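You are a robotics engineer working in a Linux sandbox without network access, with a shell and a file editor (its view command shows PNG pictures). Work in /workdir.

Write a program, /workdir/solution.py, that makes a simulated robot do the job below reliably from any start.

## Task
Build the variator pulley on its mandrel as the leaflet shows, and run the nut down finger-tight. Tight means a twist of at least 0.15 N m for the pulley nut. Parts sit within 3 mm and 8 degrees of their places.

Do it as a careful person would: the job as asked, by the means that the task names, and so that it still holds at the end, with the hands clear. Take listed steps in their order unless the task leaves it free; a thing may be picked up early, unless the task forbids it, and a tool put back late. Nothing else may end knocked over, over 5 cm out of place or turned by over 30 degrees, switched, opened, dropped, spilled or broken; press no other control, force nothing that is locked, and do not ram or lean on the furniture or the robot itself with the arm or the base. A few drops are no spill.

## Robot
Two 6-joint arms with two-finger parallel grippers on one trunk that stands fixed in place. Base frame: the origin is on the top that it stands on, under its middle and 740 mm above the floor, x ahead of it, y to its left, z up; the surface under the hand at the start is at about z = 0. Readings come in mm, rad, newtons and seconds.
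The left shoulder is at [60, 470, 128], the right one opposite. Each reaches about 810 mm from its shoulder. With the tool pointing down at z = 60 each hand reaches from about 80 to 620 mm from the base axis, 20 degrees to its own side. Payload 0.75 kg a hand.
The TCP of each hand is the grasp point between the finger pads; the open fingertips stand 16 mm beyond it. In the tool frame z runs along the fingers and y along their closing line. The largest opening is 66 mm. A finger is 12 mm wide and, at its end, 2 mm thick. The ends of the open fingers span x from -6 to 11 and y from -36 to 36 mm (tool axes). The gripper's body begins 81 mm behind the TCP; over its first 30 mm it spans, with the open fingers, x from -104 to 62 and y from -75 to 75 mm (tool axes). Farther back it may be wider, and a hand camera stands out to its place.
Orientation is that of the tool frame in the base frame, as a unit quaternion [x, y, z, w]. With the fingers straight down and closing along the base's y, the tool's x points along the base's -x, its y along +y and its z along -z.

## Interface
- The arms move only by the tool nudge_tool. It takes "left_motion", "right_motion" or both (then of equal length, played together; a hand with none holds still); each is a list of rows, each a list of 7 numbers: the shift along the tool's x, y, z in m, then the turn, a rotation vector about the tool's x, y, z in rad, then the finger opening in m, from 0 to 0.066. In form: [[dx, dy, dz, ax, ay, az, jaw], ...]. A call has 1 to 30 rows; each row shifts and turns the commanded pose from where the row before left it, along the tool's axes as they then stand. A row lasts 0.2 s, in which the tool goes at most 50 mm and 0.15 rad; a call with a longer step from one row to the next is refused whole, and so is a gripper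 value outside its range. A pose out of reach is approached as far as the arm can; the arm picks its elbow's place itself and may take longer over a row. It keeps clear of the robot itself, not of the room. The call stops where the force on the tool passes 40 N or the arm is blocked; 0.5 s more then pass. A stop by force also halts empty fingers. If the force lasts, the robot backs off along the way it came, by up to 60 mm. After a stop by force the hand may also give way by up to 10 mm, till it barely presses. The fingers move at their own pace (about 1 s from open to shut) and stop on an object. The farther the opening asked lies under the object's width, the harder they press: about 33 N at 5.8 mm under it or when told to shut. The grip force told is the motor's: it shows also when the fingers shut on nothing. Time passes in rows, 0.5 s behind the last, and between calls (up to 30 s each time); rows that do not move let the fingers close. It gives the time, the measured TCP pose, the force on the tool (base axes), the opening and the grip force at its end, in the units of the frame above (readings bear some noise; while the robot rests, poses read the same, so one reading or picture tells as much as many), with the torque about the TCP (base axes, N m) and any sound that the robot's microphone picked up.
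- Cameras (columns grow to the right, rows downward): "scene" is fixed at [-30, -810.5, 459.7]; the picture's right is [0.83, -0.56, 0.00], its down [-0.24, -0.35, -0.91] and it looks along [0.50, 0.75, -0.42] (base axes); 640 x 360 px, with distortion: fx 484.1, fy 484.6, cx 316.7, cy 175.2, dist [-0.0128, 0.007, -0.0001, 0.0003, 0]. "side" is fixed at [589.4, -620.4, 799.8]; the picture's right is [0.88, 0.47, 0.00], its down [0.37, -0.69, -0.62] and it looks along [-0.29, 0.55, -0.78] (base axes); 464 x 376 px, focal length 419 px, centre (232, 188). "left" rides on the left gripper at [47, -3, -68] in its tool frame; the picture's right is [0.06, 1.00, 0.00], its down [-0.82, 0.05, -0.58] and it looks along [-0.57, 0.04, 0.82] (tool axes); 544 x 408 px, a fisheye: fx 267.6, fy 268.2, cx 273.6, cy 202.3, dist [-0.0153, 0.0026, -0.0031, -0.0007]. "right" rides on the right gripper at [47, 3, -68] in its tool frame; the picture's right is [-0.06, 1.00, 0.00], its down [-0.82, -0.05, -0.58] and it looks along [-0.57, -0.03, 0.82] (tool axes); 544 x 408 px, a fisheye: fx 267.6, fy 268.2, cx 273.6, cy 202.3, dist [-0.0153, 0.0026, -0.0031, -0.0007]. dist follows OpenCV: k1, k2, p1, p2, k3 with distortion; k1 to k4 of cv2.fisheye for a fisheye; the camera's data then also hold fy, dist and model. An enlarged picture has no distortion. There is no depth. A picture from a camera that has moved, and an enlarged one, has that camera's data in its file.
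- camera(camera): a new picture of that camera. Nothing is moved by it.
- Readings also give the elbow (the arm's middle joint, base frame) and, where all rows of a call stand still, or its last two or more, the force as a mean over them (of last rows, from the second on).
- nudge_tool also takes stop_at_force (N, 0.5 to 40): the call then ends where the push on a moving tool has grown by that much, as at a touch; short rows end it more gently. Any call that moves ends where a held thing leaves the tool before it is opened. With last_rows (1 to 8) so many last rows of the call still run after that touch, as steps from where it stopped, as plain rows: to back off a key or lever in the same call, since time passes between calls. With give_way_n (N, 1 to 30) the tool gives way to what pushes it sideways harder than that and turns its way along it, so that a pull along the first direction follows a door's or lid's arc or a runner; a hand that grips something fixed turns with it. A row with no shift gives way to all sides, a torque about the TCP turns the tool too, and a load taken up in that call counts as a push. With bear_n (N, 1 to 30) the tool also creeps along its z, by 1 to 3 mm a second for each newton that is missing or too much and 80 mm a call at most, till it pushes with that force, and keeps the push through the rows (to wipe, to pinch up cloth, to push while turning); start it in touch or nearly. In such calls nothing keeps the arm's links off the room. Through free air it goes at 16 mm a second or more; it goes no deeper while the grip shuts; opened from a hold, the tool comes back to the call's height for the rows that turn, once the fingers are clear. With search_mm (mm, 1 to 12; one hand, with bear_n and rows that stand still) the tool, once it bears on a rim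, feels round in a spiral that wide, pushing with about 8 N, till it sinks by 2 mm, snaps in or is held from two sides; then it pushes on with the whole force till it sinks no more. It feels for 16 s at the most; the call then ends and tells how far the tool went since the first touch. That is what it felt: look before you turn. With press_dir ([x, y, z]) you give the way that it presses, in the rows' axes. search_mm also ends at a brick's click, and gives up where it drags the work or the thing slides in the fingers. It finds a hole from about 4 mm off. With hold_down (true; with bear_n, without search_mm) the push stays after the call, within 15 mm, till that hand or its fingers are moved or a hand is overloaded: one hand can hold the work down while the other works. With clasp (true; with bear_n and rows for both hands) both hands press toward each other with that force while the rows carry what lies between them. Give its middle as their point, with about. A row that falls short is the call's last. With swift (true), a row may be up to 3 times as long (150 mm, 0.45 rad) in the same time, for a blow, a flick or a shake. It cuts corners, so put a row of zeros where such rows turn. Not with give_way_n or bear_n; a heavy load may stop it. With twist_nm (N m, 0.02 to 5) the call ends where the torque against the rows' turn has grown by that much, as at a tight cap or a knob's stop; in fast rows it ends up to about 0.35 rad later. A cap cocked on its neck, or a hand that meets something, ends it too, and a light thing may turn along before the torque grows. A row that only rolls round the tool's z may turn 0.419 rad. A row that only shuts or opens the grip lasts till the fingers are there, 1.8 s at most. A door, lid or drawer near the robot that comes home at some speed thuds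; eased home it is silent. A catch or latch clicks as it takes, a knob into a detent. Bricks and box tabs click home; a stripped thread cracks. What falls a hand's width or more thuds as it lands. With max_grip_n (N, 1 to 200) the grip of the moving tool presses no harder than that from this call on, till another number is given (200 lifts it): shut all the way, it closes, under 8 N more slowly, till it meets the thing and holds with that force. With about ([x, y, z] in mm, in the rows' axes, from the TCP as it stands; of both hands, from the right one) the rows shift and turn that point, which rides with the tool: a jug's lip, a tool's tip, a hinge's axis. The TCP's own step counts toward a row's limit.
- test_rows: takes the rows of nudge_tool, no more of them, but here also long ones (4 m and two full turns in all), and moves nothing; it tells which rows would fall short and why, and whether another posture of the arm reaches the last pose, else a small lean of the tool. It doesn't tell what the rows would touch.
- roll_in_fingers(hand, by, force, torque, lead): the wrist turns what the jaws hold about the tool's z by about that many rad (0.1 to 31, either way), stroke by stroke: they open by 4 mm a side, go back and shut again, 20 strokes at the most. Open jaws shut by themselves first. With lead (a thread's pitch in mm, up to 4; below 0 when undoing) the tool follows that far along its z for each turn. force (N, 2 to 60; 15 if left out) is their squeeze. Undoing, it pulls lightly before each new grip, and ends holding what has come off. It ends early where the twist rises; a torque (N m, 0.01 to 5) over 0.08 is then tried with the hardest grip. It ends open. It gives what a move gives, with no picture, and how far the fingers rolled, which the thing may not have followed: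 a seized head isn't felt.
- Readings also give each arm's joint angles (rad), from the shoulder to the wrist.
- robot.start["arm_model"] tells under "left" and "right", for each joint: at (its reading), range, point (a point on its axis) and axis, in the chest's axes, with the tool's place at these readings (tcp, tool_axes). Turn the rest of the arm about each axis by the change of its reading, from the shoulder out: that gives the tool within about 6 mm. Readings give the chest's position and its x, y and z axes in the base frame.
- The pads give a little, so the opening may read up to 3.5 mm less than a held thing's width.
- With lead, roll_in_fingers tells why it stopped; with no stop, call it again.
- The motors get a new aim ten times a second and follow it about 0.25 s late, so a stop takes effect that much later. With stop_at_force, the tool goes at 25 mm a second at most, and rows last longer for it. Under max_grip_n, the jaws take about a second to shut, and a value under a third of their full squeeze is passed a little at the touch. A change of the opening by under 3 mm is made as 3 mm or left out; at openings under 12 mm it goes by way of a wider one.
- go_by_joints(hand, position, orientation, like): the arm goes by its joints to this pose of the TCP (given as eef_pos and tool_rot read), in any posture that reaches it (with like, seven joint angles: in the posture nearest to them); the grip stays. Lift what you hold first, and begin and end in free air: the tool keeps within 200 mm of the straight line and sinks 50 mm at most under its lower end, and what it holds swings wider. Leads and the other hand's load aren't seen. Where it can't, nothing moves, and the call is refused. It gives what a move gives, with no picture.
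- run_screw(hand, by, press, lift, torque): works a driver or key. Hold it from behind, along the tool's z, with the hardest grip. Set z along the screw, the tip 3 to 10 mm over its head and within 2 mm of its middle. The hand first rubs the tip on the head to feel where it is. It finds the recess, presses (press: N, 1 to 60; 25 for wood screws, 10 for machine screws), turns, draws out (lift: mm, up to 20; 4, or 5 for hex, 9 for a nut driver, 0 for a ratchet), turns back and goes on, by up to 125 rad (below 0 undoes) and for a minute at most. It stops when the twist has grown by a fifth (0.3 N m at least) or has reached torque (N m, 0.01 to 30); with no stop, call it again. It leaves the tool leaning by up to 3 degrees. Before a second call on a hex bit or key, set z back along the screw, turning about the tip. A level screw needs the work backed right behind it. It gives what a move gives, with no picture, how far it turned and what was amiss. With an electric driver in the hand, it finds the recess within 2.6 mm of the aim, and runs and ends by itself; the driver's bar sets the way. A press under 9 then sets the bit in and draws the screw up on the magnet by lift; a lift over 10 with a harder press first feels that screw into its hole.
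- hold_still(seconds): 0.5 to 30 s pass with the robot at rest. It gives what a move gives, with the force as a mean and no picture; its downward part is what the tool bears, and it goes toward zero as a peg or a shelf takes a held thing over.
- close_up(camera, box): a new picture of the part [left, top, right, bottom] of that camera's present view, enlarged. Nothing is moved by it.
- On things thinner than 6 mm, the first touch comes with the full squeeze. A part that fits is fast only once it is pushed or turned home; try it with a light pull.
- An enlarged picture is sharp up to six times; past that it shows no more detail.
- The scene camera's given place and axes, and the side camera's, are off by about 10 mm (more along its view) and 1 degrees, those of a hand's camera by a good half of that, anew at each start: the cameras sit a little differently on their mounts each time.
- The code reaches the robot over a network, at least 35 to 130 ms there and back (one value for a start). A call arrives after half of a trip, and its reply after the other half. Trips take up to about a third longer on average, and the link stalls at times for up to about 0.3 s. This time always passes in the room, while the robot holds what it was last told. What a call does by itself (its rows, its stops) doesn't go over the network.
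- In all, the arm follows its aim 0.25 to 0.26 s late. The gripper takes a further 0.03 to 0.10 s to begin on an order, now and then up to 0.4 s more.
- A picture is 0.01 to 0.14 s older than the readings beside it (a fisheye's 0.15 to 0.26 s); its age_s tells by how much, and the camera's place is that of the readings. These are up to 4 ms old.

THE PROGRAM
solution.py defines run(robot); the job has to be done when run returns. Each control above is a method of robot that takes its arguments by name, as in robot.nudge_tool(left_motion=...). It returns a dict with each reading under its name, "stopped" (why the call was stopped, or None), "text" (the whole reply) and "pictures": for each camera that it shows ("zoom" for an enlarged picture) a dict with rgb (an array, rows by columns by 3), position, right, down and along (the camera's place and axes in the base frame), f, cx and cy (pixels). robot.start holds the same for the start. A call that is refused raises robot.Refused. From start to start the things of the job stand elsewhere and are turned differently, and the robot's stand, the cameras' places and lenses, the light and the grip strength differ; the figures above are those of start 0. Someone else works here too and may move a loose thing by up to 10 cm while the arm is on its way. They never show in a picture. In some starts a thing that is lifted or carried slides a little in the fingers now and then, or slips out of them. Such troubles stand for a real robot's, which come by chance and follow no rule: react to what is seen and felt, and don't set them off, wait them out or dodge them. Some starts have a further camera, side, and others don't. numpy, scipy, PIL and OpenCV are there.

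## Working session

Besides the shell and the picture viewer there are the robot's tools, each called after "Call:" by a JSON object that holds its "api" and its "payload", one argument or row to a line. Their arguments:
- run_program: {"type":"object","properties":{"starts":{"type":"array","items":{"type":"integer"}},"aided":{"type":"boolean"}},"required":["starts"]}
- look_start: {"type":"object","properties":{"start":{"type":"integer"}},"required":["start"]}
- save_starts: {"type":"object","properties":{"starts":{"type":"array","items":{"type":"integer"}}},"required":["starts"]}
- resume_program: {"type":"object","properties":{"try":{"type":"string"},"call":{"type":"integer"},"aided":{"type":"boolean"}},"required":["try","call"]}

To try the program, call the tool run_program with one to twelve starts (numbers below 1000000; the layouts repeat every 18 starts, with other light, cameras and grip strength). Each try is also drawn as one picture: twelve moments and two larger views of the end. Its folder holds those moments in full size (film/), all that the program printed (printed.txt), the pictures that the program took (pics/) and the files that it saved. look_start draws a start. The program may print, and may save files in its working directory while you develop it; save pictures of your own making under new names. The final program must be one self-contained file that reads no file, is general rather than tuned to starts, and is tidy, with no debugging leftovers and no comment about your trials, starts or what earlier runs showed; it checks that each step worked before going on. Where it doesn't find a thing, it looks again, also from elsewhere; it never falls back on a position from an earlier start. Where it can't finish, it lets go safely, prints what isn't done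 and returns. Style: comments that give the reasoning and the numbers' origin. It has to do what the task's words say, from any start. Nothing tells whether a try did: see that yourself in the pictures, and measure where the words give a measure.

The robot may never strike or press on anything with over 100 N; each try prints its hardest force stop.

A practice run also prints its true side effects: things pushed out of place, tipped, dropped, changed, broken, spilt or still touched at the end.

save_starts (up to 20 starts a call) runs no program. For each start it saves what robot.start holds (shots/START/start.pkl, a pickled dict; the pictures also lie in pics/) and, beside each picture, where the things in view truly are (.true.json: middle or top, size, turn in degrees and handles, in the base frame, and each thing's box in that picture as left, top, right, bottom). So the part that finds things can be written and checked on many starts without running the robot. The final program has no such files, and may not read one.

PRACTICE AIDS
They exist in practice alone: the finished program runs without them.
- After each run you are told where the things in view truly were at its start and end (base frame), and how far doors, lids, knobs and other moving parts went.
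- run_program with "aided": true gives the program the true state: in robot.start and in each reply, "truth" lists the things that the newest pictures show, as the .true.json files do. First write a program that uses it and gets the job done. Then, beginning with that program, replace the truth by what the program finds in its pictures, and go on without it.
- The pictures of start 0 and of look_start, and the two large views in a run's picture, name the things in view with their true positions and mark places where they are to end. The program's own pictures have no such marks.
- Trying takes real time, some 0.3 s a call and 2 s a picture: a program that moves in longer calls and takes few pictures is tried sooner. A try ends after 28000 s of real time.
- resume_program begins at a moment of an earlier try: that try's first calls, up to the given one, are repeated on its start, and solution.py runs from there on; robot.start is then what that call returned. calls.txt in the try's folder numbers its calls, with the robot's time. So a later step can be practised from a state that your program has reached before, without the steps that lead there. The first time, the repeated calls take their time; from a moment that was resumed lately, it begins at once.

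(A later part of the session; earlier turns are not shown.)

```bash
cd /workdir && cat src/i_chart.py src/j_lookout.py
```

```text
# --------------------------------------------------------------------------
# Wide pictures laid flat on the table, to see roughly where things are.
# --------------------------------------------------------------------------

CELL, CHART_Z = 2, 10.0    # mm; the plane is at half a small part's height
CELLS = np.stack(np.meshgrid(*(c + np.arange(0, e, CELL) for c, e in zip(CORNER, EXTENT)), CHART_Z, indexing='ij'),
                 axis=-1)[:, :, 0]
UNSEEN, TABLE, WOOD, BLUE, RED, BRASS, GREY, WHITE = range(8)
Blob = collections.namedtuple('Blob', 'place size colour doubt')


def disc(radius):
    return cv2.getStructuringElement(cv2.MORPH_ELLIPSE, (2 * round(radius / CELL) + 1,) * 2)


def paint(polygons):
    """The cells under polygons given in the base frame."""
    mask = np.zeros(CELLS.shape[:2], np.uint8)
    for corners in np.int32(np.round((polygons[..., :2] - CORNER)[..., ::-1] * 16 / CELL)):
        cv2.fillConvexPoly(mask, corners, 1, shift=4)
    return mask


class Chart:
    def __init__(self, hand):
        if hand.read('grip_width') < FULL_OPENING - 3:
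            hand.set_fingers(FULL_OPENING)
        self.hand, self.angles, self.view = hand, hand.angles, hand.look()
        self.lay_flat()

    def lay_flat(self):
        """Sort each cell by its colour. The greenest third of the picture is taken to be the table."""
        hand, view = self.hand, self.view
        tool = hand.chain.forward(self.angles + hand.chain.offsets)
        view.camera = tool @ hand.mount
        view.blockers = apply(tool, fingers_shape(FULL_OPENING).triangles)
        pixels = view.pixels(CELLS)
        fingers = np.zeros(view.rgb.shape[:2], np.uint8)
        for side in (-1, 1):    # each finger hides its outline and the picture's corner below it
            outline = view.pixels(apply(tool, np.vstack([finger_ring(FULL_OPENING, side, b) for b in range(0, 71, 10)])))
            outline = np.vstack([outline, view.lens.size * (0.5 + side / 2, 1), view.lens.size * (0.5 + side / 4, 1)])
            cv2.fillConvexPoly(fingers, cv2.convexHull(np.int32(outline)), 1)
        self.steepness = -unit(CELLS - view.eye)[..., 2]
        seen = view.lens.shows(pixels) & (self.steepness > 0.5) & (lookup(cv2.dilate(fingers, np.ones((15, 15))), pixels) == 0)
        tints = view.tints(pixels)[seen]
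        view.table = view.table + np.median(tints[tints[:, 0] <= np.percentile(tints[:, 0], 35)], axis=0)
        pale, warm, bright = np.moveaxis(view.tints(pixels), -1, 0)
        # Stains on the table are pale by up to 0.07, bare metal and paper by 0.15 to 0.2.
        self.colours = np.select([~seen, (pale > 0.3) & (warm > 0.5), (warm > 0.35) & (pale < 0.05), warm > 0.33,
                                  (warm < -0.35) & (bright + pale + warm / 2 < 0.3), pale < 0.1, bright > 0.2],
                                 [UNSEEN, RED, BRASS, WOOD, BLUE, TABLE, WHITE], GREY)

    def covered(self, triangles):
        """The cells that these triangles stand in front of."""
        eye = self.view.eye
        drop = np.maximum(eye[2] - triangles[..., 2:], 40)
        return paint(eye + (triangles - eye) * (eye[2] - CHART_Z) / drop)

    def blobs(self, known):
        """Patches that are neither the table, a tray nor one of the known things."""
        free = cv2.dilate(self.covered(known), disc(6)) == 0
        near_edge = cv2.dilate(np.uint8((self.colours == UNSEEN) | ~free), disc(2)) > 0
        for colour, mask in ((RED, self.colours == RED), (BRASS, self.colours == BRASS), (GREY, self.colours >= GREY)):
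            mask = cv2.morphologyEx(cv2.morphologyEx(np.uint8(mask & free), cv2.MORPH_CLOSE, disc(2)), cv2.MORPH_OPEN, disc(2))
            count, labels, stats, middles = cv2.connectedComponentsWithStats(mask)
            for i in range(1, count):
                area, size = stats[i, 4] * CELL ** 2, int(stats[i, 2:4].max()) * CELL
                # From a guide seen end on to the sliding face seen aslant; stains and cracks are long and thin.
                if area > max(110, 0.25 * size ** 2) and size < 170:
                    cell = tuple(np.int32(np.round(middles[i][::-1])))
                    doubt = (1 - self.steepness[cell]) + near_edge[labels == i].any() + 2 * (area < 170)
                    yield Blob(CELLS[cell], size, colour, doubt)


def mosaic(charts, hiding=NOTHING):
    """Each cell's colour from the chart that sees it most steeply, past what hides it."""
    colours = np.array([np.where(cv2.dilate(chart.covered(hiding), disc(6)), UNSEEN, chart.colours) for chart in charts])
    best = np.argmax(np.where(colours == UNSEEN, 0, [chart.steepness for chart in charts]), axis=0)
    return np.take_along_axis(colours, best[None], 0)[0]


def find_pattern(mask, pattern, yaws):
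    """How well, and at what pose, a pattern of wanted (1) and unwanted (-1) cells fits best."""
    mask = np.float32(mask[::2, ::2])
    offsets = np.stack(np.meshgrid(*[np.arange(-66, 67) * 2 * CELL] * 2, 0, indexing='ij'), axis=-1)[:, :, 0]
    best = 0.0, None
    for yaw in yaws:
        x, y, _ = np.moveaxis(offsets @ spin(Z, yaw), -1, 0)
        weights = np.float32(pattern(x, y))
        score = cv2.filter2D(mask, -1, weights / np.sum(weights > 0), borderType=cv2.BORDER_CONSTANT)
        if score.max() > best[0]:
            best = score.max(), upright(CELLS[::2, ::2].reshape(-1, 3)[score.argmax()] * (1, 1, 0), yaw)
    return best


def base_pattern(x, y):
    """The mandrel's blue base, with the fixed face over its middle."""
    outside, radius = np.maximum(abs(x) - 64, abs(y) - 74), np.hypot(x, y)
    return 1.0 * ((outside < 0) & (radius > 56)) - (radius < 40) - ((outside > 2) & (outside < 16))


def tray_pattern(x, y):
    """The narrow tray's board, with bare table round it."""
    outside = np.maximum(abs(x) - 25, abs(y) - 107)
    return 1.0 * (outside < 0) - ((outside > 2) & (outside < 16))


def foot_pattern(x, y):
    """The leaflet's lower margin, with bare table before it and beside it."""
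    return (1.0 * ((x > 0) & (x < 24) & (abs(y) < 208)) - ((x < 0) & (x > -20) & (abs(y) < 208))
            - ((x > 0) & (x < 40) & (abs(y) > 220) & (abs(y) < 255)))


def ground_heights(colours, mandrel):
    """Heights of what parts may stand on, and of the walls round the table."""
    trays = cv2.morphologyEx(np.uint8(np.isin(colours, (WOOD, RED, BRASS))), cv2.MORPH_CLOSE, disc(8))
    ground = TRAY_Z * cv2.morphologyEx(trays, cv2.MORPH_OPEN, disc(12))
    ground = np.maximum(ground, 9.6 * paint(apply(mandrel.pose, rectangle(-65, 65, -75, 75, 0))[None]))
    table = cv2.morphologyEx(np.uint8(colours == TABLE), cv2.MORPH_OPEN, disc(16))
    inside = cv2.fillConvexPoly(np.zeros_like(table), cv2.convexHull(cv2.findNonZero(table)), 1)
    # Next to the robot the table ends in the open.
    ground[(inside == 0) & (CELLS[..., 0] > 420) | (CELLS[..., 1] > 620)] = 600
    return np.float32(np.kron(ground, np.ones((CELL, CELL))))


# --------------------------------------------------------------------------
# Finding the things, and finding them again.
# --------------------------------------------------------------------------

# Where the hands chart the table from (x, and how far they lean back): high enough to clear the leaflet.
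STATIONS = ((340, -18), (320, 0), (190, 0), (110, 22))
LEAST_COLOUR = 0.4      # share of a part that shows its colour, for all its highlights and a roller's brass ends
LARGE, SMALL = (FACE, PLATE), (BUSH, GUIDE, WASHER, NUT)


def shows_colour(view, kind, placement, hiding):
    """Whether a loose part has its colour. A guide may show mostly shaded sides, which look like the table."""
    return view.coloured(kind, placement, hiding) > LEAST_COLOUR * (0.25 if kind is GUIDE else 1)


class Lookout:
    def __init__(self, hands, room):
        self.hands, self.room = hands, room

    def chart_table(self, y=220):
        charts = []
        for hand in self.hands:
            for x, lean in STATIONS:
                with contextlib.suppress(Setback):
                    hand.travel(pose((x, np.sign(hand.chain.shoulder[1]) * y, 290), spin(Y, lean * DEG) @ DOWN))
                    charts.append(Chart(hand))
            hand.table = np.median([chart.view.table for chart in charts if chart.hand is hand] or [hand.table], axis=0)
        return charts

    def survey(self):
        """Calibrate the hands, and learn where the mandrel, the leaflet, the trays and the parts are."""
        for hand in self.hands:
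            hand.park()
            hand.find_fingers()
        for y in (220, 150, 290):
            charts = self.chart_table(y)
            if charts and self.find_fixtures(charts):
                return self.sweep(charts)
        raise Setback('the mandrel was not found')

    def find_fixtures(self, charts):
        room, rough = self.room, []
        for hand in self.hands:     # until they are calibrated, the two hands' charts don't agree
            own = [chart for chart in charts if chart.hand is hand] or charts
            leaflet = self.find_leaflet(own)
            blue = mosaic(own, triangles_of([leaflet] if leaflet else [])) == BLUE
            rough.append((*find_pattern(blue, base_pattern, np.arange(-90, 90, 5) * DEG), leaflet, hand))
        score, place, room.leaflet, first = max(rough, key=lambda r: r[0])
        say('rough', [(round(float(r[0]), 2), r[1][:2, 3]) for r in rough])  # DBG
        if score < 0.15:
            return False
        room.mandrel = Part(MANDREL, place)
        room.ground = ground_heights(mosaic(charts, triangles_of(room.things())), room.mandrel)
        calibration = Calibration(self.hands, room.mandrel)
        if not (calibration.run(first) and calibration.run(first.other)):
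            return False
        for chart in charts:
            chart.lay_flat()
        room.leaflet = self.find_leaflet(charts)
        colours = mosaic(charts, triangles_of(room.things()))
        room.ground = ground_heights(colours, room.mandrel)
        self.find_tray(colours)
        return True

    def find_tray(self, colours):
        """The fingers have to fit between what stands on the narrow tray, so see which way round it lies."""
        score, place = find_pattern(np.isin(colours, (WOOD, BRASS)), tray_pattern, np.arange(-90, 90, 3) * DEG)
        sides = []
        for _ in range(3 if score > 0.5 else 0):
            with contextlib.suppress(Setback):
                view = self.visit(place[:3, 3], 220, 25, sides).look(place[:3, 3], 105)
                sides.append(unit(place[:3, 3] - view.eye))
                best, other = best_fits(view, TRAY, [place, place @ turned(Z * math.pi)], [8, 8, 2, 1, 1, 3], 10)
                say('tray', round(score, 2), best[1:], other[1:], best.pose[:3, 3] - self.room.mandrel.pose[:3, 3], heading(best.pose[:, 0]) / DEG)  # DBG
                keep('tray', view, [(TRAY.shape, best.pose)])  # DBG
                if best.match > 0.5 and best.support > other.support + 20:
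                    return self.room.add_tray(upright(best.pose[:3, 3] * (1, 1, 0), heading(best.pose[:, 0])))

    @staticmethod
    def find_leaflet(charts):
        score, place = find_pattern(mosaic(charts) == WHITE, foot_pattern, np.arange(-42, 43, 3) * DEG)
        if score < 0.4:
            return None
        fit = fit_edges([Sight(chart.view, LEAFLET.shape) for chart in charts], place, [15, 15, 1, 0.3, 0.3, 3],
                        reaches=(16, 10, 6, 4))
        return Part(LEAFLET, upright(fit.pose[:3, 3] * (1, 1, 0), heading(fit.pose[:, 0])))

    def missing(self):
        return [kind for kind in KINDS if sum(part.kind is kind for part in self.room.parts) < kind.count]

    def sweep(self, charts):
        """Look closely at what the charts show and the known things don't explain, till no part is missing."""
        room, dismissed = self.room, []
        while self.missing():
            known = np.concatenate([room.stand, triangles_of(room.things())])
            blobs = [blob for chart in charts for blob in chart.blobs(known)
                     if self.kinds_of(blob) and room.ground_at(blob.place) < 100
                     and all(norm(blob.place - other.place) > 0.4 * min(blob.size, other.size) + 4 for other in dismissed)]
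            if not blobs:
                return
            # Large parts first, since their hubs look like small ones.
            blob = min(blobs, key=lambda blob: blob.doubt - 2 * (blob.size > 80) - 0.3 * (blob.colour != GREY))
            if not self.examine(blob.place, blob.size, self.kinds_of(blob)):
                dismissed.append(blob)

    def kinds_of(self, blob):
        kinds = {RED: (ROLLER,), BRASS: (WASHER,)}.get(blob.colour, LARGE * (blob.size > 56) + SMALL * (blob.size < 80))
        return [kind for kind in kinds if kind in self.missing()]

    def visit(self, point, distance, slant, unlike=()):
        """Take the hand that does it best to where it sees a point at about that slant, from a new side."""
        for farther in (0, 35, 70):
            options = []
            for hand in self.hands:
                tools, cost, sights = hand.viewpoints(point, distance + farther)
                cost = cost + ((np.arccos(-sights[:, 2]) / DEG - slant) / 10) ** 2 + 2 * hand.parked
                cost += sum(4 * np.exp(6 * (sights @ earlier - 1)) for earlier in unlike)
                cost += 0.2 * np.nan_to_num(np.abs(hand.chain.inverse(tools) - hand.q)).max(axis=1)
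                options += [(cost[i], hand, tools[i]) for i in np.argsort(cost)[:2] if cost[i] < np.inf]
            for _, hand, tool in sorted(options, key=lambda option: option[0]):
                with contextlib.suppress(Setback):
                    hand.travel(tool)
                    return hand
        raise Setback('the place cannot be seen')

    def examine(self, place, size, kinds):
        """Find out which part lies at a place, and how. A close call is looked at again from another side."""
        room, sides, seen, best = self.room, [], [], None
        place = place * (1, 1, 0) + Z * room.ground_at(place)
        for _ in range(3):
            try:
                hand = self.visit(place + Z * 10, 170 if size < 60 else 210, 30, sides)
            except Setback:
                break
            view = hand.look(place + Z * 10, max(size / 2, *(kind.radius for kind in kinds)) + 20)
            sides.append(unit(place - view.eye))
            found = self.identify(view, place, kinds)
            say('examine', place, size, [(kind.name, round(fit.match, 2), round(fit.support)) for fit, kind in found[:3]])  # DBG
            if not found or found[0][0].match < 0.5:
                break
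            fit, kind = found[0]
            rivals = [f.support for f, k in found if k is not kind or kind.mismatch(f.pose, fit.pose)[1] > 25]
            lead = fit.support - max(rivals, default=0)
            if fit.match > 0.6 and fit.support > 65:
                part = Part(kind, fit.pose)
                # From one side, a bolt at a tray's corner can pass for a guide.
                sure = fit.match > 0.7 or any(other.kind is kind and norm(other.middle - part.middle) < 5 for other in seen)
                seen.append(part)
                if sure and (not best or lead > best[0]):
                    best = lead, part
                    if lead > 15:
                        break
        if best:
            room.parts.append(best[1])
        return bool(best)

    def identify(self, view, place, kinds, tilt=2):
        """Fits of these kinds in all ways that they can lie near a place, the best first."""
        near = [thing for thing in self.room.things() if norm(thing.middle - place) < thing.kind.radius + 90]
        hiding, found = triangles_of(near), []
        for kind in kinds:
            taken = [thing.middle for thing in near if thing.kind is kind or thing in self.room.loose(thing.kind)]
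            for up in kind.rests:
                guesses = kind.resting(up, place, 10 * DEG)
                lean = max(tilt, 8 * (kind is WASHER))      # the washer may lie on a pocket's rim
                reach = 20 + 0.3 * kind.radius
                found += [(fit, kind) for fit in best_fits(view, kind, guesses, [reach, reach, 4, lean, lean, 10], reach,
                                                           hiding, keep=3 if len(guesses) > 20 else 2)
                          if all(norm(apply(fit.pose, kind.middle) - middle) > 8 for middle in taken)
                          and shows_colour(view, kind, fit.pose, hiding)]
        return sorted(found, key=lambda f: -f[0].support)

    def find_on(self, view, kind, places):
        """Find a part at one of some places off the table, where it may lie aslant."""
        found = [fit for place in places for fit, _ in self.identify(view, place, [kind], tilt=12)[:1]]
        say('find_on', [(round(fit.match, 2), round(fit.support)) for fit in found])  # DBG
        best = max(found, key=lambda fit: fit.support, default=None)
        if best and best.match > 0.68 and best.support > 80:
            keep('find_on', view, [(kind.shape, best.pose)])  # DBG
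            self.room.parts.append(Part(kind, best.pose))

    def search_round(self, kind, place):
        """Chart the table round a place from high above, twice if need be, to find a missing part."""
        sides = []
        for _ in range(2):
            if kind in self.missing():
                with contextlib.suppress(Setback):
                    hand = self.visit(place * (1, 1, 0), 300, 5, sides)
                    sides.append(unit(place - hand.camera[:3, 3]))
                    self.sweep([Chart(hand)])
```

```bash
cd /workdir && sed -n 60,232p src/b_view.py; ls runs/051_start128/pics | head -60; grep -n "pics\|close_up\|zoom" runs/051_start128/calls.txt | head -40
```

```text
        self.tone = cv2.GaussianBlur(np.sqrt(np.float32(self.rgb) + 4), (0, 0), 0.8)
        self.blockers, self.maps = NOTHING, {}

    @property
    def eye(self):
        return self.camera[:3, 3]

    def pixels(self, points):
        return self.lens.pixels(apply(inv(self.camera), points))

    def rays(self, pixels):
        return self.lens.rays(np.asarray(pixels, float)) @ self.camera[:3, :3].T

    def on_level(self, pixels, z):
        rays = self.rays(pixels)
        return self.eye + rays * (z - self.eye[2]) / np.minimum(rays[..., 2:], -1e-3)

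    def scale(self, point):
        """Pixels per mm at a point, across the line of sight."""
        across = unit(np.cross(point - self.eye, self.camera[:3, 1]))
        return norm(self.pixels(point + across) - self.pixels(point))

    def sees(self, points, triangles, slack=0.7):
        """Which points lie in the picture with nothing in front of them."""
        seen = self.lens.shows(self.pixels(points))
        offsets = points[seen] - self.eye
        hit = first_hit(self.eye, unit(offsets), np.concatenate([triangles, self.blockers]))
        seen[seen] = hit > np.linalg.norm(offsets, axis=1) - slack
        return seen

    def tints(self, pixels):
        """How pale (short of green), how warm and how bright places are. Against the table, the light's cast drops out."""
        red, green, blue = np.moveaxis(np.log(lookup(self.tone, pixels) ** 2 + 2), -1, 0)
        return np.stack([(red + blue) / 2 - green, red - blue, green], axis=-1) - self.table

    def coloured(self, kind, placement, hiding=NOTHING):
        """The share of a part's visible surface that has the colour it should."""
        corners = self.pixels(apply(placement, kind.corners))
        grid = np.stack(np.meshgrid(*np.linspace(corners.min(axis=0), corners.max(axis=0), 24).T), axis=-1)
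        rays = self.rays(grid.reshape(-1, 2))
        own = first_hit(self.eye, rays, apply(placement, kind.shape.triangles))
        seen = (own < first_hit(self.eye, rays, np.concatenate([hiding, self.blockers]))) & self.lens.shows(grid).ravel()
        # In the hand's shadow, brightness counts against the rest of the picture.
        shade = min(np.median(np.log(self.tone[::8, ::8, 1] ** 2 + 2)) - self.table[2], 0)
        tints = self.tints(grid).reshape(-1, 3)[seen] - Z * shade
        return np.sum(np.all((tints > kind.colour[0]) & (tints < kind.colour[1]), axis=1)) / max(len(tints), 30)

    def edge_samples(self, shape, placement, hiding=NOTHING, most=1500):
        """The shape's visible edge points and their directions."""
        points, tangents = shape.samples(apply(inv(placement), self.eye))
        chosen = slice(None, None, math.ceil(len(points) / most))
        points, tangents = apply(placement, points[chosen]), tangents[chosen] @ placement[:3, :3].T
        seen = self.sees(points, np.concatenate([apply(placement, shape.triangles), hiding]))
        seen &= np.abs(np.sum(unit(points - self.eye) * tangents, axis=1)) < 0.985
        return points[seen], tangents[seen]

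    def edge_normals(self, points, tangents):
        """Pixel places of edge points, and the unit normals of the edges there."""
        pixels = self.pixels(points)
        along = unit(self.pixels(points + 0.1 * tangents) - pixels)
        return pixels, np.stack([-along[..., 1], along[..., 0]], axis=-1)

    def find_edges(self, pixels, normals, reach, keep=3):
        """Offsets along each normal of the strongest colour steps, and their strengths."""
        step = max(0.5, reach / 24)
        count = math.ceil(reach / step) + 3
        offsets = np.arange(-count, count + 1) * step
        along = np.c_[normals[:, 1], -normals[:, 0]][:, None]
        line = pixels[:, None] + normals[:, None] * offsets[:, None]
        profile = sum(lookup(self.tone, line + along * shift) for shift in (-3, -1.5, 0, 1.5, 3)) / 5
        lag = max(1, round(1 / step))
        slope = np.linalg.norm(profile[:, 2 * lag:] - profile[:, :-2 * lag], axis=2)
        before, here, after = slope[:, :-2], slope[:, 1:-1], slope[:, 2:]
        peaks = np.where((here > before) & (here >= after) & (here > EDGE_FLOOR), here, 0)
        place = offsets[lag + 1:-lag - 1] + step * 0.5 * (after - before) / np.maximum(2 * here - before - after, 1e-6)
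        best = np.argsort(-peaks, axis=1)[:, :keep]
        return np.take_along_axis(place, best, 1), np.take_along_axis(peaks, best, 1)

    def edge_maps(self, shrink):
        """For each of eight directions, how clear an edge lies near each place of the shrunk picture."""
        if shrink not in self.maps:
            small = cv2.resize(self.tone, None, fx=1 / shrink, fy=1 / shrink, interpolation=cv2.INTER_AREA)
            gx, gy = (cv2.Sobel(small, -1, a, 1 - a) / 4 for a in (1, 0))
            maps = []
            for angle in np.arange(8) * math.pi / 8:
                c, s = math.cos(angle), math.sin(angle)
                clear = np.linalg.norm(c * gx + s * gy, axis=2) - 1.5 * np.linalg.norm(s * gx - c * gy, axis=2)
                clear = cv2.dilate(np.maximum(clear - EDGE_FLOOR, 0), np.ones((3, 3)))
                maps.append(clear / (clear + 4 * EDGE_FLOOR))
            self.maps[shrink] = np.array(maps)
        return self.maps[shrink]

    def slide(self, shape, placement, reach, hiding=NOTHING, shrink=2):
        """Shift a shape across the view, by up to reach mm, to where its edges agree best."""
        points, tangents = self.edge_samples(shape, placement, hiding, most=240)
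        if len(points) < 12:
            return 0.0, placement
        pixels, normals = self.edge_normals(points, tangents)
        middle = points.mean(axis=0)
        r = math.ceil(reach * self.scale(middle) / shrink)
        maps = np.pad(self.edge_maps(shrink), ((0, 0), (r, r + 1), (r, r + 1)))
        kinds = np.round(np.arctan2(normals[:, 1], normals[:, 0]) * 8 / math.pi).astype(int) % 8
        score = sum(maps[kind, v:v + 2 * r + 1, u:u + 2 * r + 1]
                    for kind, (u, v) in zip(kinds, np.int32((pixels + 0.5) / shrink)))
        score = cv2.GaussianBlur(score / len(points), (0, 0), 0.8)
        shift = shrink * (np.array(np.unravel_index(score.argmax(), score.shape))[::-1] - r)
        moved = self.eye + self.rays(self.pixels(middle) + shift) * norm(middle - self.eye)
        return float(score.max()), pose(moved - middle) @ placement


def edge_weights(misfit, strength, spread):
    """How much each candidate edge counts, given how far it lies from the model's edge."""
    like = np.minimum(strength / (4 * EDGE_FLOOR), 1) * np.exp(-0.5 * (misfit / spread) ** 2)
    return like / (like.sum(axis=1, keepdims=True) + 0.15)


Fit = collections.namedtuple('Fit', 'pose match support')
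# A shape in a picture, the triangles that hide it, and its pose on the body that is being fitted.
Sight = collections.namedtuple('Sight', 'view shape hiding offset', defaults=(NOTHING, np.eye(4)))


def fit_edges(sights, start, spread, frame=None, expected=None, reaches=(8, 5, 3, 2)):
    """Move a pose till the shape's edges lie on the pictures' edges.

    spread: how far the pose may be from the expected one, in mm along and degrees round
    the axes of frame (by default the base's axes through the shape's origin).
    match is the share of the visible edges that were found. support weighs the edges found
    against those missed, so that of two poses that both match, the one that explains more wins.
    """
    expected = start if expected is None else expected
    frame = pose(start[:3, 3]) if frame is None else frame
    prior = np.diag(1 / (np.array(spread) * [1, 1, 1, DEG, DEG, DEG]) ** 2)
    current = start
    for reach in reaches:
        found = []
        for view, shape, hiding, offset in sights:
            points, tangents = view.edge_samples(shape, current @ offset, hiding)
            if len(points) >= 12:
                pixels, normals = view.edge_normals(points, tangents)
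                across = unit(np.cross(tangents, points - view.eye))
                gain = np.sum((view.pixels(points + 0.1 * across) - pixels) * normals, axis=1) / 0.1
                slope = across * gain[:, None] @ frame[:3, :3]
                # Neighbouring samples share their errors: the shape is good to about 0.06 mm, an edge
                # to half a pixel, and a picture is worth some forty independent samples.
                trust = min(1, 40 / len(points)) / (0.5 ** 2 + (0.06 * gain) ** 2)
                found.append((np.c_[slope, np.cross(apply(inv(frame), points), slope)], trust,
                              *view.find_edges(pixels, normals, reach)))
        if not found:
            return Fit(start, 0.0, 0.0)
        jacobian, trust, offsets, strengths = (np.concatenate(column) for column in zip(*found))
        so_far = difference(inv(frame) @ current @ inv(expected) @ frame, np.eye(4))
        step = np.zeros(6)
        for share in (2, 2, 3, 3, 4, 4):
            weights = edge_weights(offsets - (jacobian @ step)[:, None], strengths, max(reach / share, 0.8))
            information = jacobian.T @ (jacobian * (trust * weights.sum(axis=1))[:, None])
            step = np.linalg.solve(information + prior,
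                                   jacobian.T @ (trust * np.sum(weights * offsets, axis=1)) - prior @ so_far)
        current = frame @ pose(step[:3], rot(step[3:])) @ inv(frame) @ current
    found = weights.sum(axis=1)
    return Fit(current, float(found.mean()), float(np.sum(found - 0.4)))


def best_fits(view, kind, guesses, spread, reach, hiding=NOTHING, keep=3, frame=None):
    """Fits from the most promising of several guesses, each up to reach mm off; the best comes first."""
    # Shrunk to a radius of some 35 px, a shape may be 5 degrees or a twentieth of its size off.
    shrink = int(np.clip(round(kind.radius * view.scale(apply(guesses[0], kind.middle)) / 35), 2, 6))
    slid = [view.slide(kind.shape, guess, reach, hiding, shrink) + (guess,) for guess in guesses]
    fits = []
    for _, start, guess in sorted(slid, key=lambda s: -s[0])[:keep]:
        fits.append(fit_edges([Sight(view, kind.shape, hiding)], start, spread,
                              pose(apply(start, kind.middle)) if frame is None else frame, guess,
                              reaches=(4 * shrink, 3 * shrink, 2 * shrink, 4, 3, 2)))
    return sorted(fits, key=lambda fit: -fit.support)
000_left.json
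000_left.png
000_right.json
000_right.png
000_scene.json
000_scene.png
000_side.json
000_side.png
006_zoom.json
006_zoom.png
008_zoom.json
008_zoom.png
012_zoom.json
012_zoom.png
014_zoom.json
014_zoom.png
017_left.json
017_left.png
019_left.json
019_left.png
021_left.json
021_left.png
024_left.json
024_left.png
028_right.json
028_right.png
030_right.json
030_right.png
032_right.json
032_right.png
035_right.json
035_right.png
039_zoom.json
039_zoom.png
042_zoom.json
042_zoom.png
045_zoom.json
045_zoom.png
049_zoom.json
049_zoom.png
053_zoom.json
053_zoom.png
059_zoom.json
059_zoom.png
062_zoom.json
062_zoom.png
065_zoom.json
065_zoom.png
067_zoom.json
067_zoom.png
071_zoom.json
071_zoom.png
074_zoom.json
074_zoom.png
076_zoom.json
076_zoom.png
080_zoom.json
080_zoom.png
084_zoom.json
084_zoom.png
5:5 7.2 s close_up
7:7 9.7 s close_up
10:10 15.0 s close_up
12:12 16.6 s close_up
32:32 49.5 s close_up
34:34 53.7 s close_up
36:36 60.9 s close_up
39:39 70.6 s close_up
42:42 81.6 s close_up
46:46 97.0 s close_up
48:48 103.0 s close_up
50:50 110.2 s close_up
52:52 115.1 s close_up
55:55 127.0 s close_up
57:57 137.6 s close_up
59:59 141.4 s close_up
62:62 150.0 s close_up
65:65 156.0 s close_up
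67:67 158.2 s close_up
69:69 160.6 s close_up
71:71 162.8 s close_up
73:73 165.2 s close_up
75:75 167.4 s close_up
77:77 170.6 s close_up
79:79 175.3 s close_up
81:81 185.4 s close_up
85:85 199.7 s close_up
87:87 205.8 s close_up
90:90 217.3 s close_up
92:92 222.4 s close_up
94:94 228.9 s close_up
97:97 239.4 s close_up
105:105 247.1 s close_up
108:108 251.4 s close_up
110:110 252.8 s close_up
128:128 268.9 s close_up
130:130 272.0 s close_up
139:139 281.5 s close_up
142:142 287.8 s close_up
144:144 290.2 s close_up
```

```bash
cd /workdir && cat mont.py; ls runs/051_start128/pics/*_zoom.png | sed -n 20,34p; python mont.py v/m.jpg 4 0.6 $(ls runs/051_start128/pics/*_zoom.png | sed -n 23,30p)
```

```text
import sys
from PIL import Image, ImageDraw
def mont(files,out,cols=2,scale=1.0,label=True):
    ims=[Image.open(f).convert('RGB') for f in files]
    ims=[i.resize((int(i.width*scale),int(i.height*scale)),Image.LANCZOS) for i in ims]
    w=max(i.width for i in ims);h=max(i.height for i in ims)
    rows=(len(ims)+cols-1)//cols
    M=Image.new('RGB',(w*cols,h*rows))
    for k,i in enumerate(ims):
        if label: ImageDraw.Draw(i).text((3,3),'/'.join(files[k].split('/')[-3:]),fill=(255,255,0))
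        M.paste(i,((k%cols)*w,(k//cols)*h))
    M.save(out)
if __name__=='__main__':
    mont(sys.argv[4:],sys.argv[1],int(sys.argv[2]),float(sys.argv[3]))
runs/051_start128/pics/088_zoom.png
runs/051_start128/pics/090_zoom.png
runs/051_start128/pics/093_zoom.png
runs/051_start128/pics/095_zoom.png
runs/051_start128/pics/097_zoom.png
runs/051_start128/pics/100_zoom.png
runs/051_start128/pics/103_zoom.png
runs/051_start128/pics/108_zoom.png
runs/051_start128/pics/110_zoom.png
runs/051_start128/pics/114_zoom.png
runs/051_start128/pics/116_zoom.png
runs/051_start128/pics/119_zoom.png
runs/051_start128/pics/122_zoom.png
runs/051_start128/pics/131_zoom.png
runs/051_start128/pics/134_zoom.png
```

View /workdir/v/m.jpg

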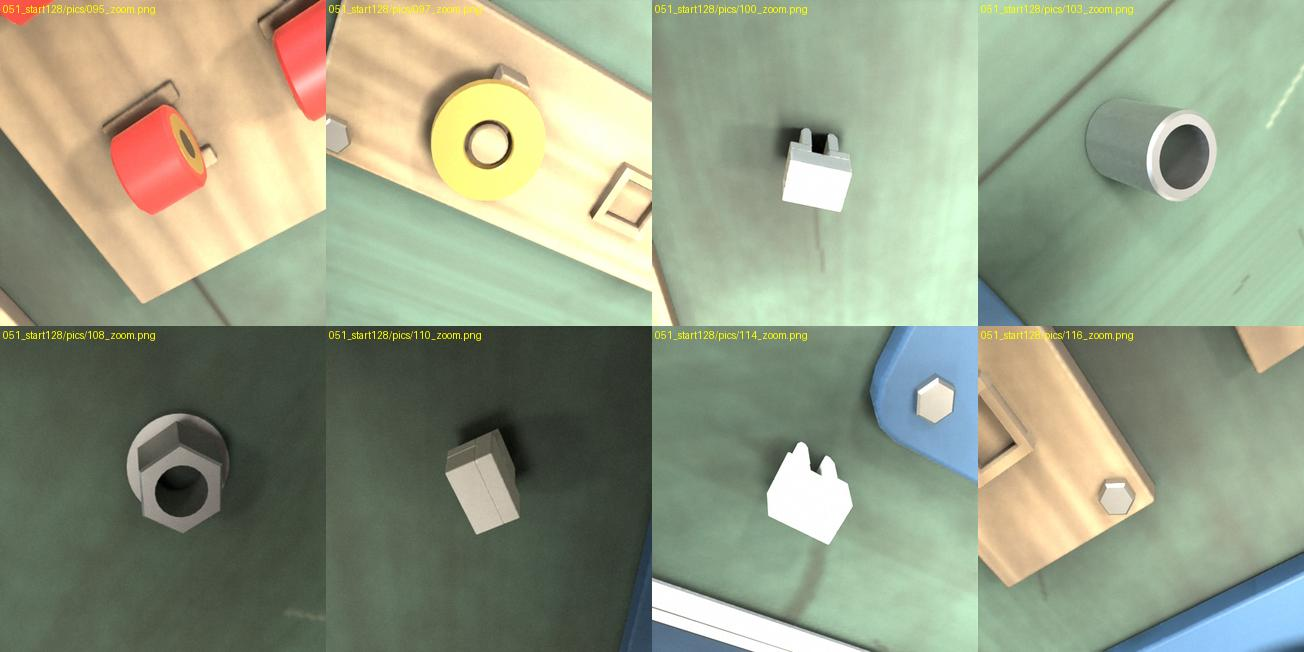

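```bash
cd /workdir && grep -n -B22 -A22 "cannot be made" runs/051_start128/out.txt | cut -c1-180; echo ======; grep -n "choose slide\|SETBACK\|SEATED slide\|hold \|deliver" runs/051_start134/out.txt | awk -F: '$1>380' | cut -c1-170 | head -90
```

```text
347-   colour 1.0
348-  SEATED ramp plate 0.78 231 0.3 0.5 [ 0.28  -0.029 -0.111  0.459 -0.235 -0.544]
349-  RIBS 0.77 -0.0
350-choose slide guide 2.5 right 52 skew [0. 0. 0.] [280.153  51.216   9.634] 562.2
351-  hover 0.74 101 [ 0.307 -1.774  0.838 -0.108 -1.049 -0.485]
352-    [k056]
353-  colour 1.0
354-   creep 32.7 1.40
355-   creep 15.3 0.28
356-   creep 5.8 0.56
357-   creep 1.0 0.20
358-   sink 0.0 [0.165 0.302 0.735] [0.8, 0.5, 2.8]
359-  grip 15.2 33.2 [-0.135  0.303  0.535]
360-   firm 0.69 76  moved 0.70 77
361-  hold 0.69 76 [ 0.205 -0.267  0.572 -0.834  1.813  0.453] 15.2
362-    [k057]
363-deliver right True [387.02    0.422  69.769] lean 22
364-  stack 0.63 84 [ 0.995 -0.02  -0.198] [ 0.456 -0.313 -0.39 ]
365-    [k058]
366-   firm 0.44 11  moved 0.45 14
367-  hold 0.44 11 [ 0.075 -0.053 -0.404  0.551 -0.693  0.909] 15.2
368-    [k059]
369:SETBACK it cannot be made out in the fingers
370-deliver right False [180.   0.   0.] lean 22
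371-   firm 0.57 44  moved 0.57 44
372-  hold 0.57 44 [ 0.049 -0.074 -0.084  0.71  -0.293  1.024] 15.2
373-    [k060]
374-   creep 23.4 0.97
375-   creep 11.5 2.42
376-   creep 5.4 0.51
377-   creep 1.1 0.54
378-   sink -0.9 [0.4   0.536 0.418] [0.3, 2.1, 5.3]
379-   sink -4.5 [0.638 1.787 0.492] [-0.7, -1.3, 9.2]
380-choose slide guide 2.3 left 16 skew [0. 0. 0.] [180.   0.  10.] 609.8
381-  hover 0.8 102 [ 0.244  5.563 -1.244  0.568 -0.216  1.656]
382-    [k061]
383-  colour 0.97
384-   creep 34.8 7.18
385-   creep 16.3 1.45
386-   creep 6.0 0.82
387-   creep 2.0 0.74
388-   sink 1.0 [0.639 0.337 0.954] [1.7, 1.0, 3.3]
389-  grip 15.2 32.8 [ 0.814 -0.09   0.069]
390-   firm 0.64 56  moved 0.70 60
391-  hold 0.64 56 [ 0.022 -0.262  0.004  1.225  0.533  0.727] 15.2
======
383:  hold 0.76 226 [ 0.232 -0.12  -0.41  -0.202  0.248 -0.717] 23.0
385:deliver right True [ 292.093 -113.013   77.748] lean 1
389:  hold 0.79 243 [ 0.059  0.    -0.035 -0.071  0.077  0.061] 23.0
408:choose slide guide 0.2 right 54 skew [0. 0. 0.] [209.603 -36.72    9.081] 630.9
420:  hold 0.72 81 [ 0.594 -0.006  0.868 -0.782  1.854 -1.002] 15.0
422:deliver right True [ 296.307 -149.461   70.245] lean 2
426:  hold 0.74 86 [ 0.079  0.037  0.116 -0.3    0.361 -0.089] 15.0
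441:  SEATED slide guide 0.83 104 1.6 0.6 [-0.353 -0.701  1.449 -0.3    0.562 -0.208]
442:choose slide guide 1.0 right 90 skew [0. 0. 0.] [ 298.104 -201.453   12.082] 665.1
454:  hold 0.65 45 [-0.009  0.013  0.394 -0.838 -0.003  0.663] 9.9
456:deliver right True [321.211 -89.755  70.223] lean 1
460:  hold 0.69 52 [-0.497 -0.1    0.344  0.174 -1.507  0.266] 9.9
476:SETBACK it stuck 11 mm above its seat
477:deliver right False [200. -50.   0.] lean 2
479:  hold 0.68 54 [ 0.058  0.021 -0.518  0.489 -0.406 -0.751] 9.9
487:choose slide guide 0.3 right 18 skew [0. 0. 0.] [200. -50.  10.] 726.3
499:  hold 0.65 56 [ 0.18  -0.141  0.722  0.045 -0.441 -0.029] 15.0
501:deliver right True [320.621 -89.833  69.721] lean 1
505:  hold 0.69 67 [-0.004  0.014 -0.095 -0.206  0.019  0.328] 15.0
523:SETBACK it stuck 11 mm above its seat
524:deliver right False [200. -50.   0.] lean 1
526:  hold 0.66 60 [ 0.066  0.028 -0.055 -0.094  0.159 -0.106] 15.0
534:choose slide guide 0.3 right 126 skew [0. 0. 0.] [200. -50.  10.] 783.7
546:  hold 0.61 39 [ 0.484 -0.045  0.272 -0.163  1.586  0.004] 9.9
548:deliver right True [320.251 -89.584  69.376] lean 2
552:  hold 0.62 40 [ 0.103 -0.346  0.136  0.518  0.468  1.1  ] 9.9
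572:SETBACK it stuck 12 mm above its seat
573:deliver right False [ 220. -210.    0.] lean 2
575:  hold 0.65 46 [-0.49   0.318 -0.127 -0.47  -2.123 -1.257] 9.9
583:choose slide guide 4.4 right 15 skew [0. 0. 0.] [ 220. -210.   10.] 843.9
596:  hold 0.66 63 [-0.838 -0.134  1.106 -0.309 -0.234 -0.255] 15.4
598:deliver right True [320.403 -89.421  69.549] lean 30
602:  hold 0.65 62 [-0.097 -0.016  0.169  0.191 -0.446 -0.071] 15.4
621:SETBACK it stuck 10 mm above its seat
622:deliver right False [280.  80.   0.] lean 29
624:  hold 0.66 63 [ 0.081 -0.032 -0.178  0.183 -0.206  0.017] 15.4
633:choose slide guide 5.1 left 87 skew [0. 0. 0.] [280.  80.  10.] 911.1
644:  hold 0.58 39 [-0.322  0.186  0.091 -0.276  0.549  0.257] 9.9
646:deliver left True [321.061 -90.415  69.451] lean 30
650:  hold 0.59 40 [-0.059  0.002  0.242  0.102  0.019  0.255] 9.9
671:SETBACK it stuck 10 mm above its seat
672:deliver left False [200.  70.   0.] lean 30
674:  hold 0.63 50 [ 0.073  0.148 -0.047 -0.693 -0.007  0.223] 9.9
681:choose slide guide 5.4 right 123 skew [0. 0. 0.] [200.  70.  10.] 987.2
692:  hold 0.67 58 [-0.538 -0.153  0.435 -0.346 -0.365  0.251] 9.9
694:deliver right True [320.535 -89.112  70.222] lean 30
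698:  hold 0.62 46 [ 0.086 -0.04  -0.098  0.115  0.271 -0.249] 9.9
719:SETBACK it stuck 11 mm above its seat
720:deliver right False [ 390. -340.    0.] lean 30
722:  hold 0.66 57 [-0.132 -0.175  0.095  0.74  -0.361  0.13 ] 9.9
729:choose slide guide 5.6 right 87 skew [0. 0. 0.] [360.71   58.051   9.54 ] 1056.8
741:  hold 0.72 73 [-0.388 -0.185  0.203 -0.047 -0.337  0.029] 9.9
743:deliver right True [321.829 -90.228  70.239] lean 30
747:  hold 0.7 69 [-0.058 -0.09   0.244  0.08   0.583 -0.234] 9.9
762:  SEATED slide guide 0.86 94 1.7 0.5 [-0.047 -0.284  1.616  0.459  0.134  0.711]
763:choose slide guide 1.0 right 55 skew [0. 0. 0.] [ 390. -340.   10.] 1096.2
775:  hold 0.5 26 [ 0.267 -0.002  0.409 -0.485 -0.087  0.461] 15.0
777:deliver right True [257.206 -97.642  69.115] lean 10
781:  hold 0.55 42 [ 0.394 -0.044  0.268 -0.435  0.038  0.626] 15.0
795:SETBACK it stuck 11 mm above its seat
796:deliver right False [ 220. -210.    0.] lean 10
798:  hold 0.57 45 [ 0.034 -0.059  0.133  0.194  0.357 -0.066] 15.0
806:choose slide guide 0.2 right 90 skew [0. 0. 0.] [ 220. -210.   10.] 1166.5
817:  hold 0.64 44 [ 1.117  0.005  0.286 -0.473  2.024 -0.021] 9.9
819:deliver right True [256.729 -97.404  69.204] lean 2
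823:  hold 0.61 39 [ 0.11  -0.015  0.084 -0.062  0.267  0.091] 9.9
837:SETBACK it stuck 11 mm above its seat
838:deliver right False [230.  20.   0.] lean 2
840:  hold 0.61 38 [-0.147 -0.057 -0.064 -0.079 -0.312  0.564] 9.9
849:choose slide guide 0.5 right 18 skew [0. 0. 0.] [230.  20.  10.] 1218.4
865:  hold 0.63 54 [-0.361 -0.287  1.382  0.25   1.253  0.651] 15.4
867:deliver right True [259.009 -95.856  68.978] lean 1
871:  hold 0.65 62 [ 0.133 -0.063 -0.303  0.374 -0.508  0.498] 15.4
885:SETBACK it stuck 10 mm above its seat
886:deliver right False [230.  20.   0.] lean 1
888:  hold 0.67 66 [-0.062  0.11   0.015 -0.325 -0.761 -0.628] 15.4
896:choose slide guide 2.7 right 52 skew [0. 0. 0.] [230.  20.  10.] 1280.5
908:  hold 0.48 21 [ 0.131 -0.016  0.471 -0.217 -0.513  0.089] 15.0
910:deliver right True [259.207 -95.483  69.09 ] lean 20
914:  hold 0.5 26 [ 0.36   0.002  0.596 -0.391  0.87   0.067] 15.0
937:SETBACK it stuck 10 mm above its seat
938:deliver right False [280.  80.   0.] lean 21
940:  hold 0.47 17 [-0.085 -0.006 -0.017  0.025 -0.41  -0.407] 15.0
951:choose slide guide 5.2 left 52 skew [0. 0. 0.] [279.541  85.406   9.683] 1361.9
963:  hold 0.77 103 [-0.62  -0.018  0.414  0.466 -0.099  0.14 ] 15.4
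965:deliver left True [259.497 -95.614  68.552] lean 20
969:  hold 0.76 102 [ 0.283  0.004 -0.055 -0.035  0.932  0.09 ] 15.4
983:  SEATED slide guide 0.84 95 0.9 0.3 [-0.263  0.045  0.887  0.299 -0.164 -1.771]
996:  hold 0.8 131 [ 0.121 -0.167  0.274  0.611  0.484  0.022] 28.8
998:deliver right True [ 291.387 -112.218   89.054] lean 2
```

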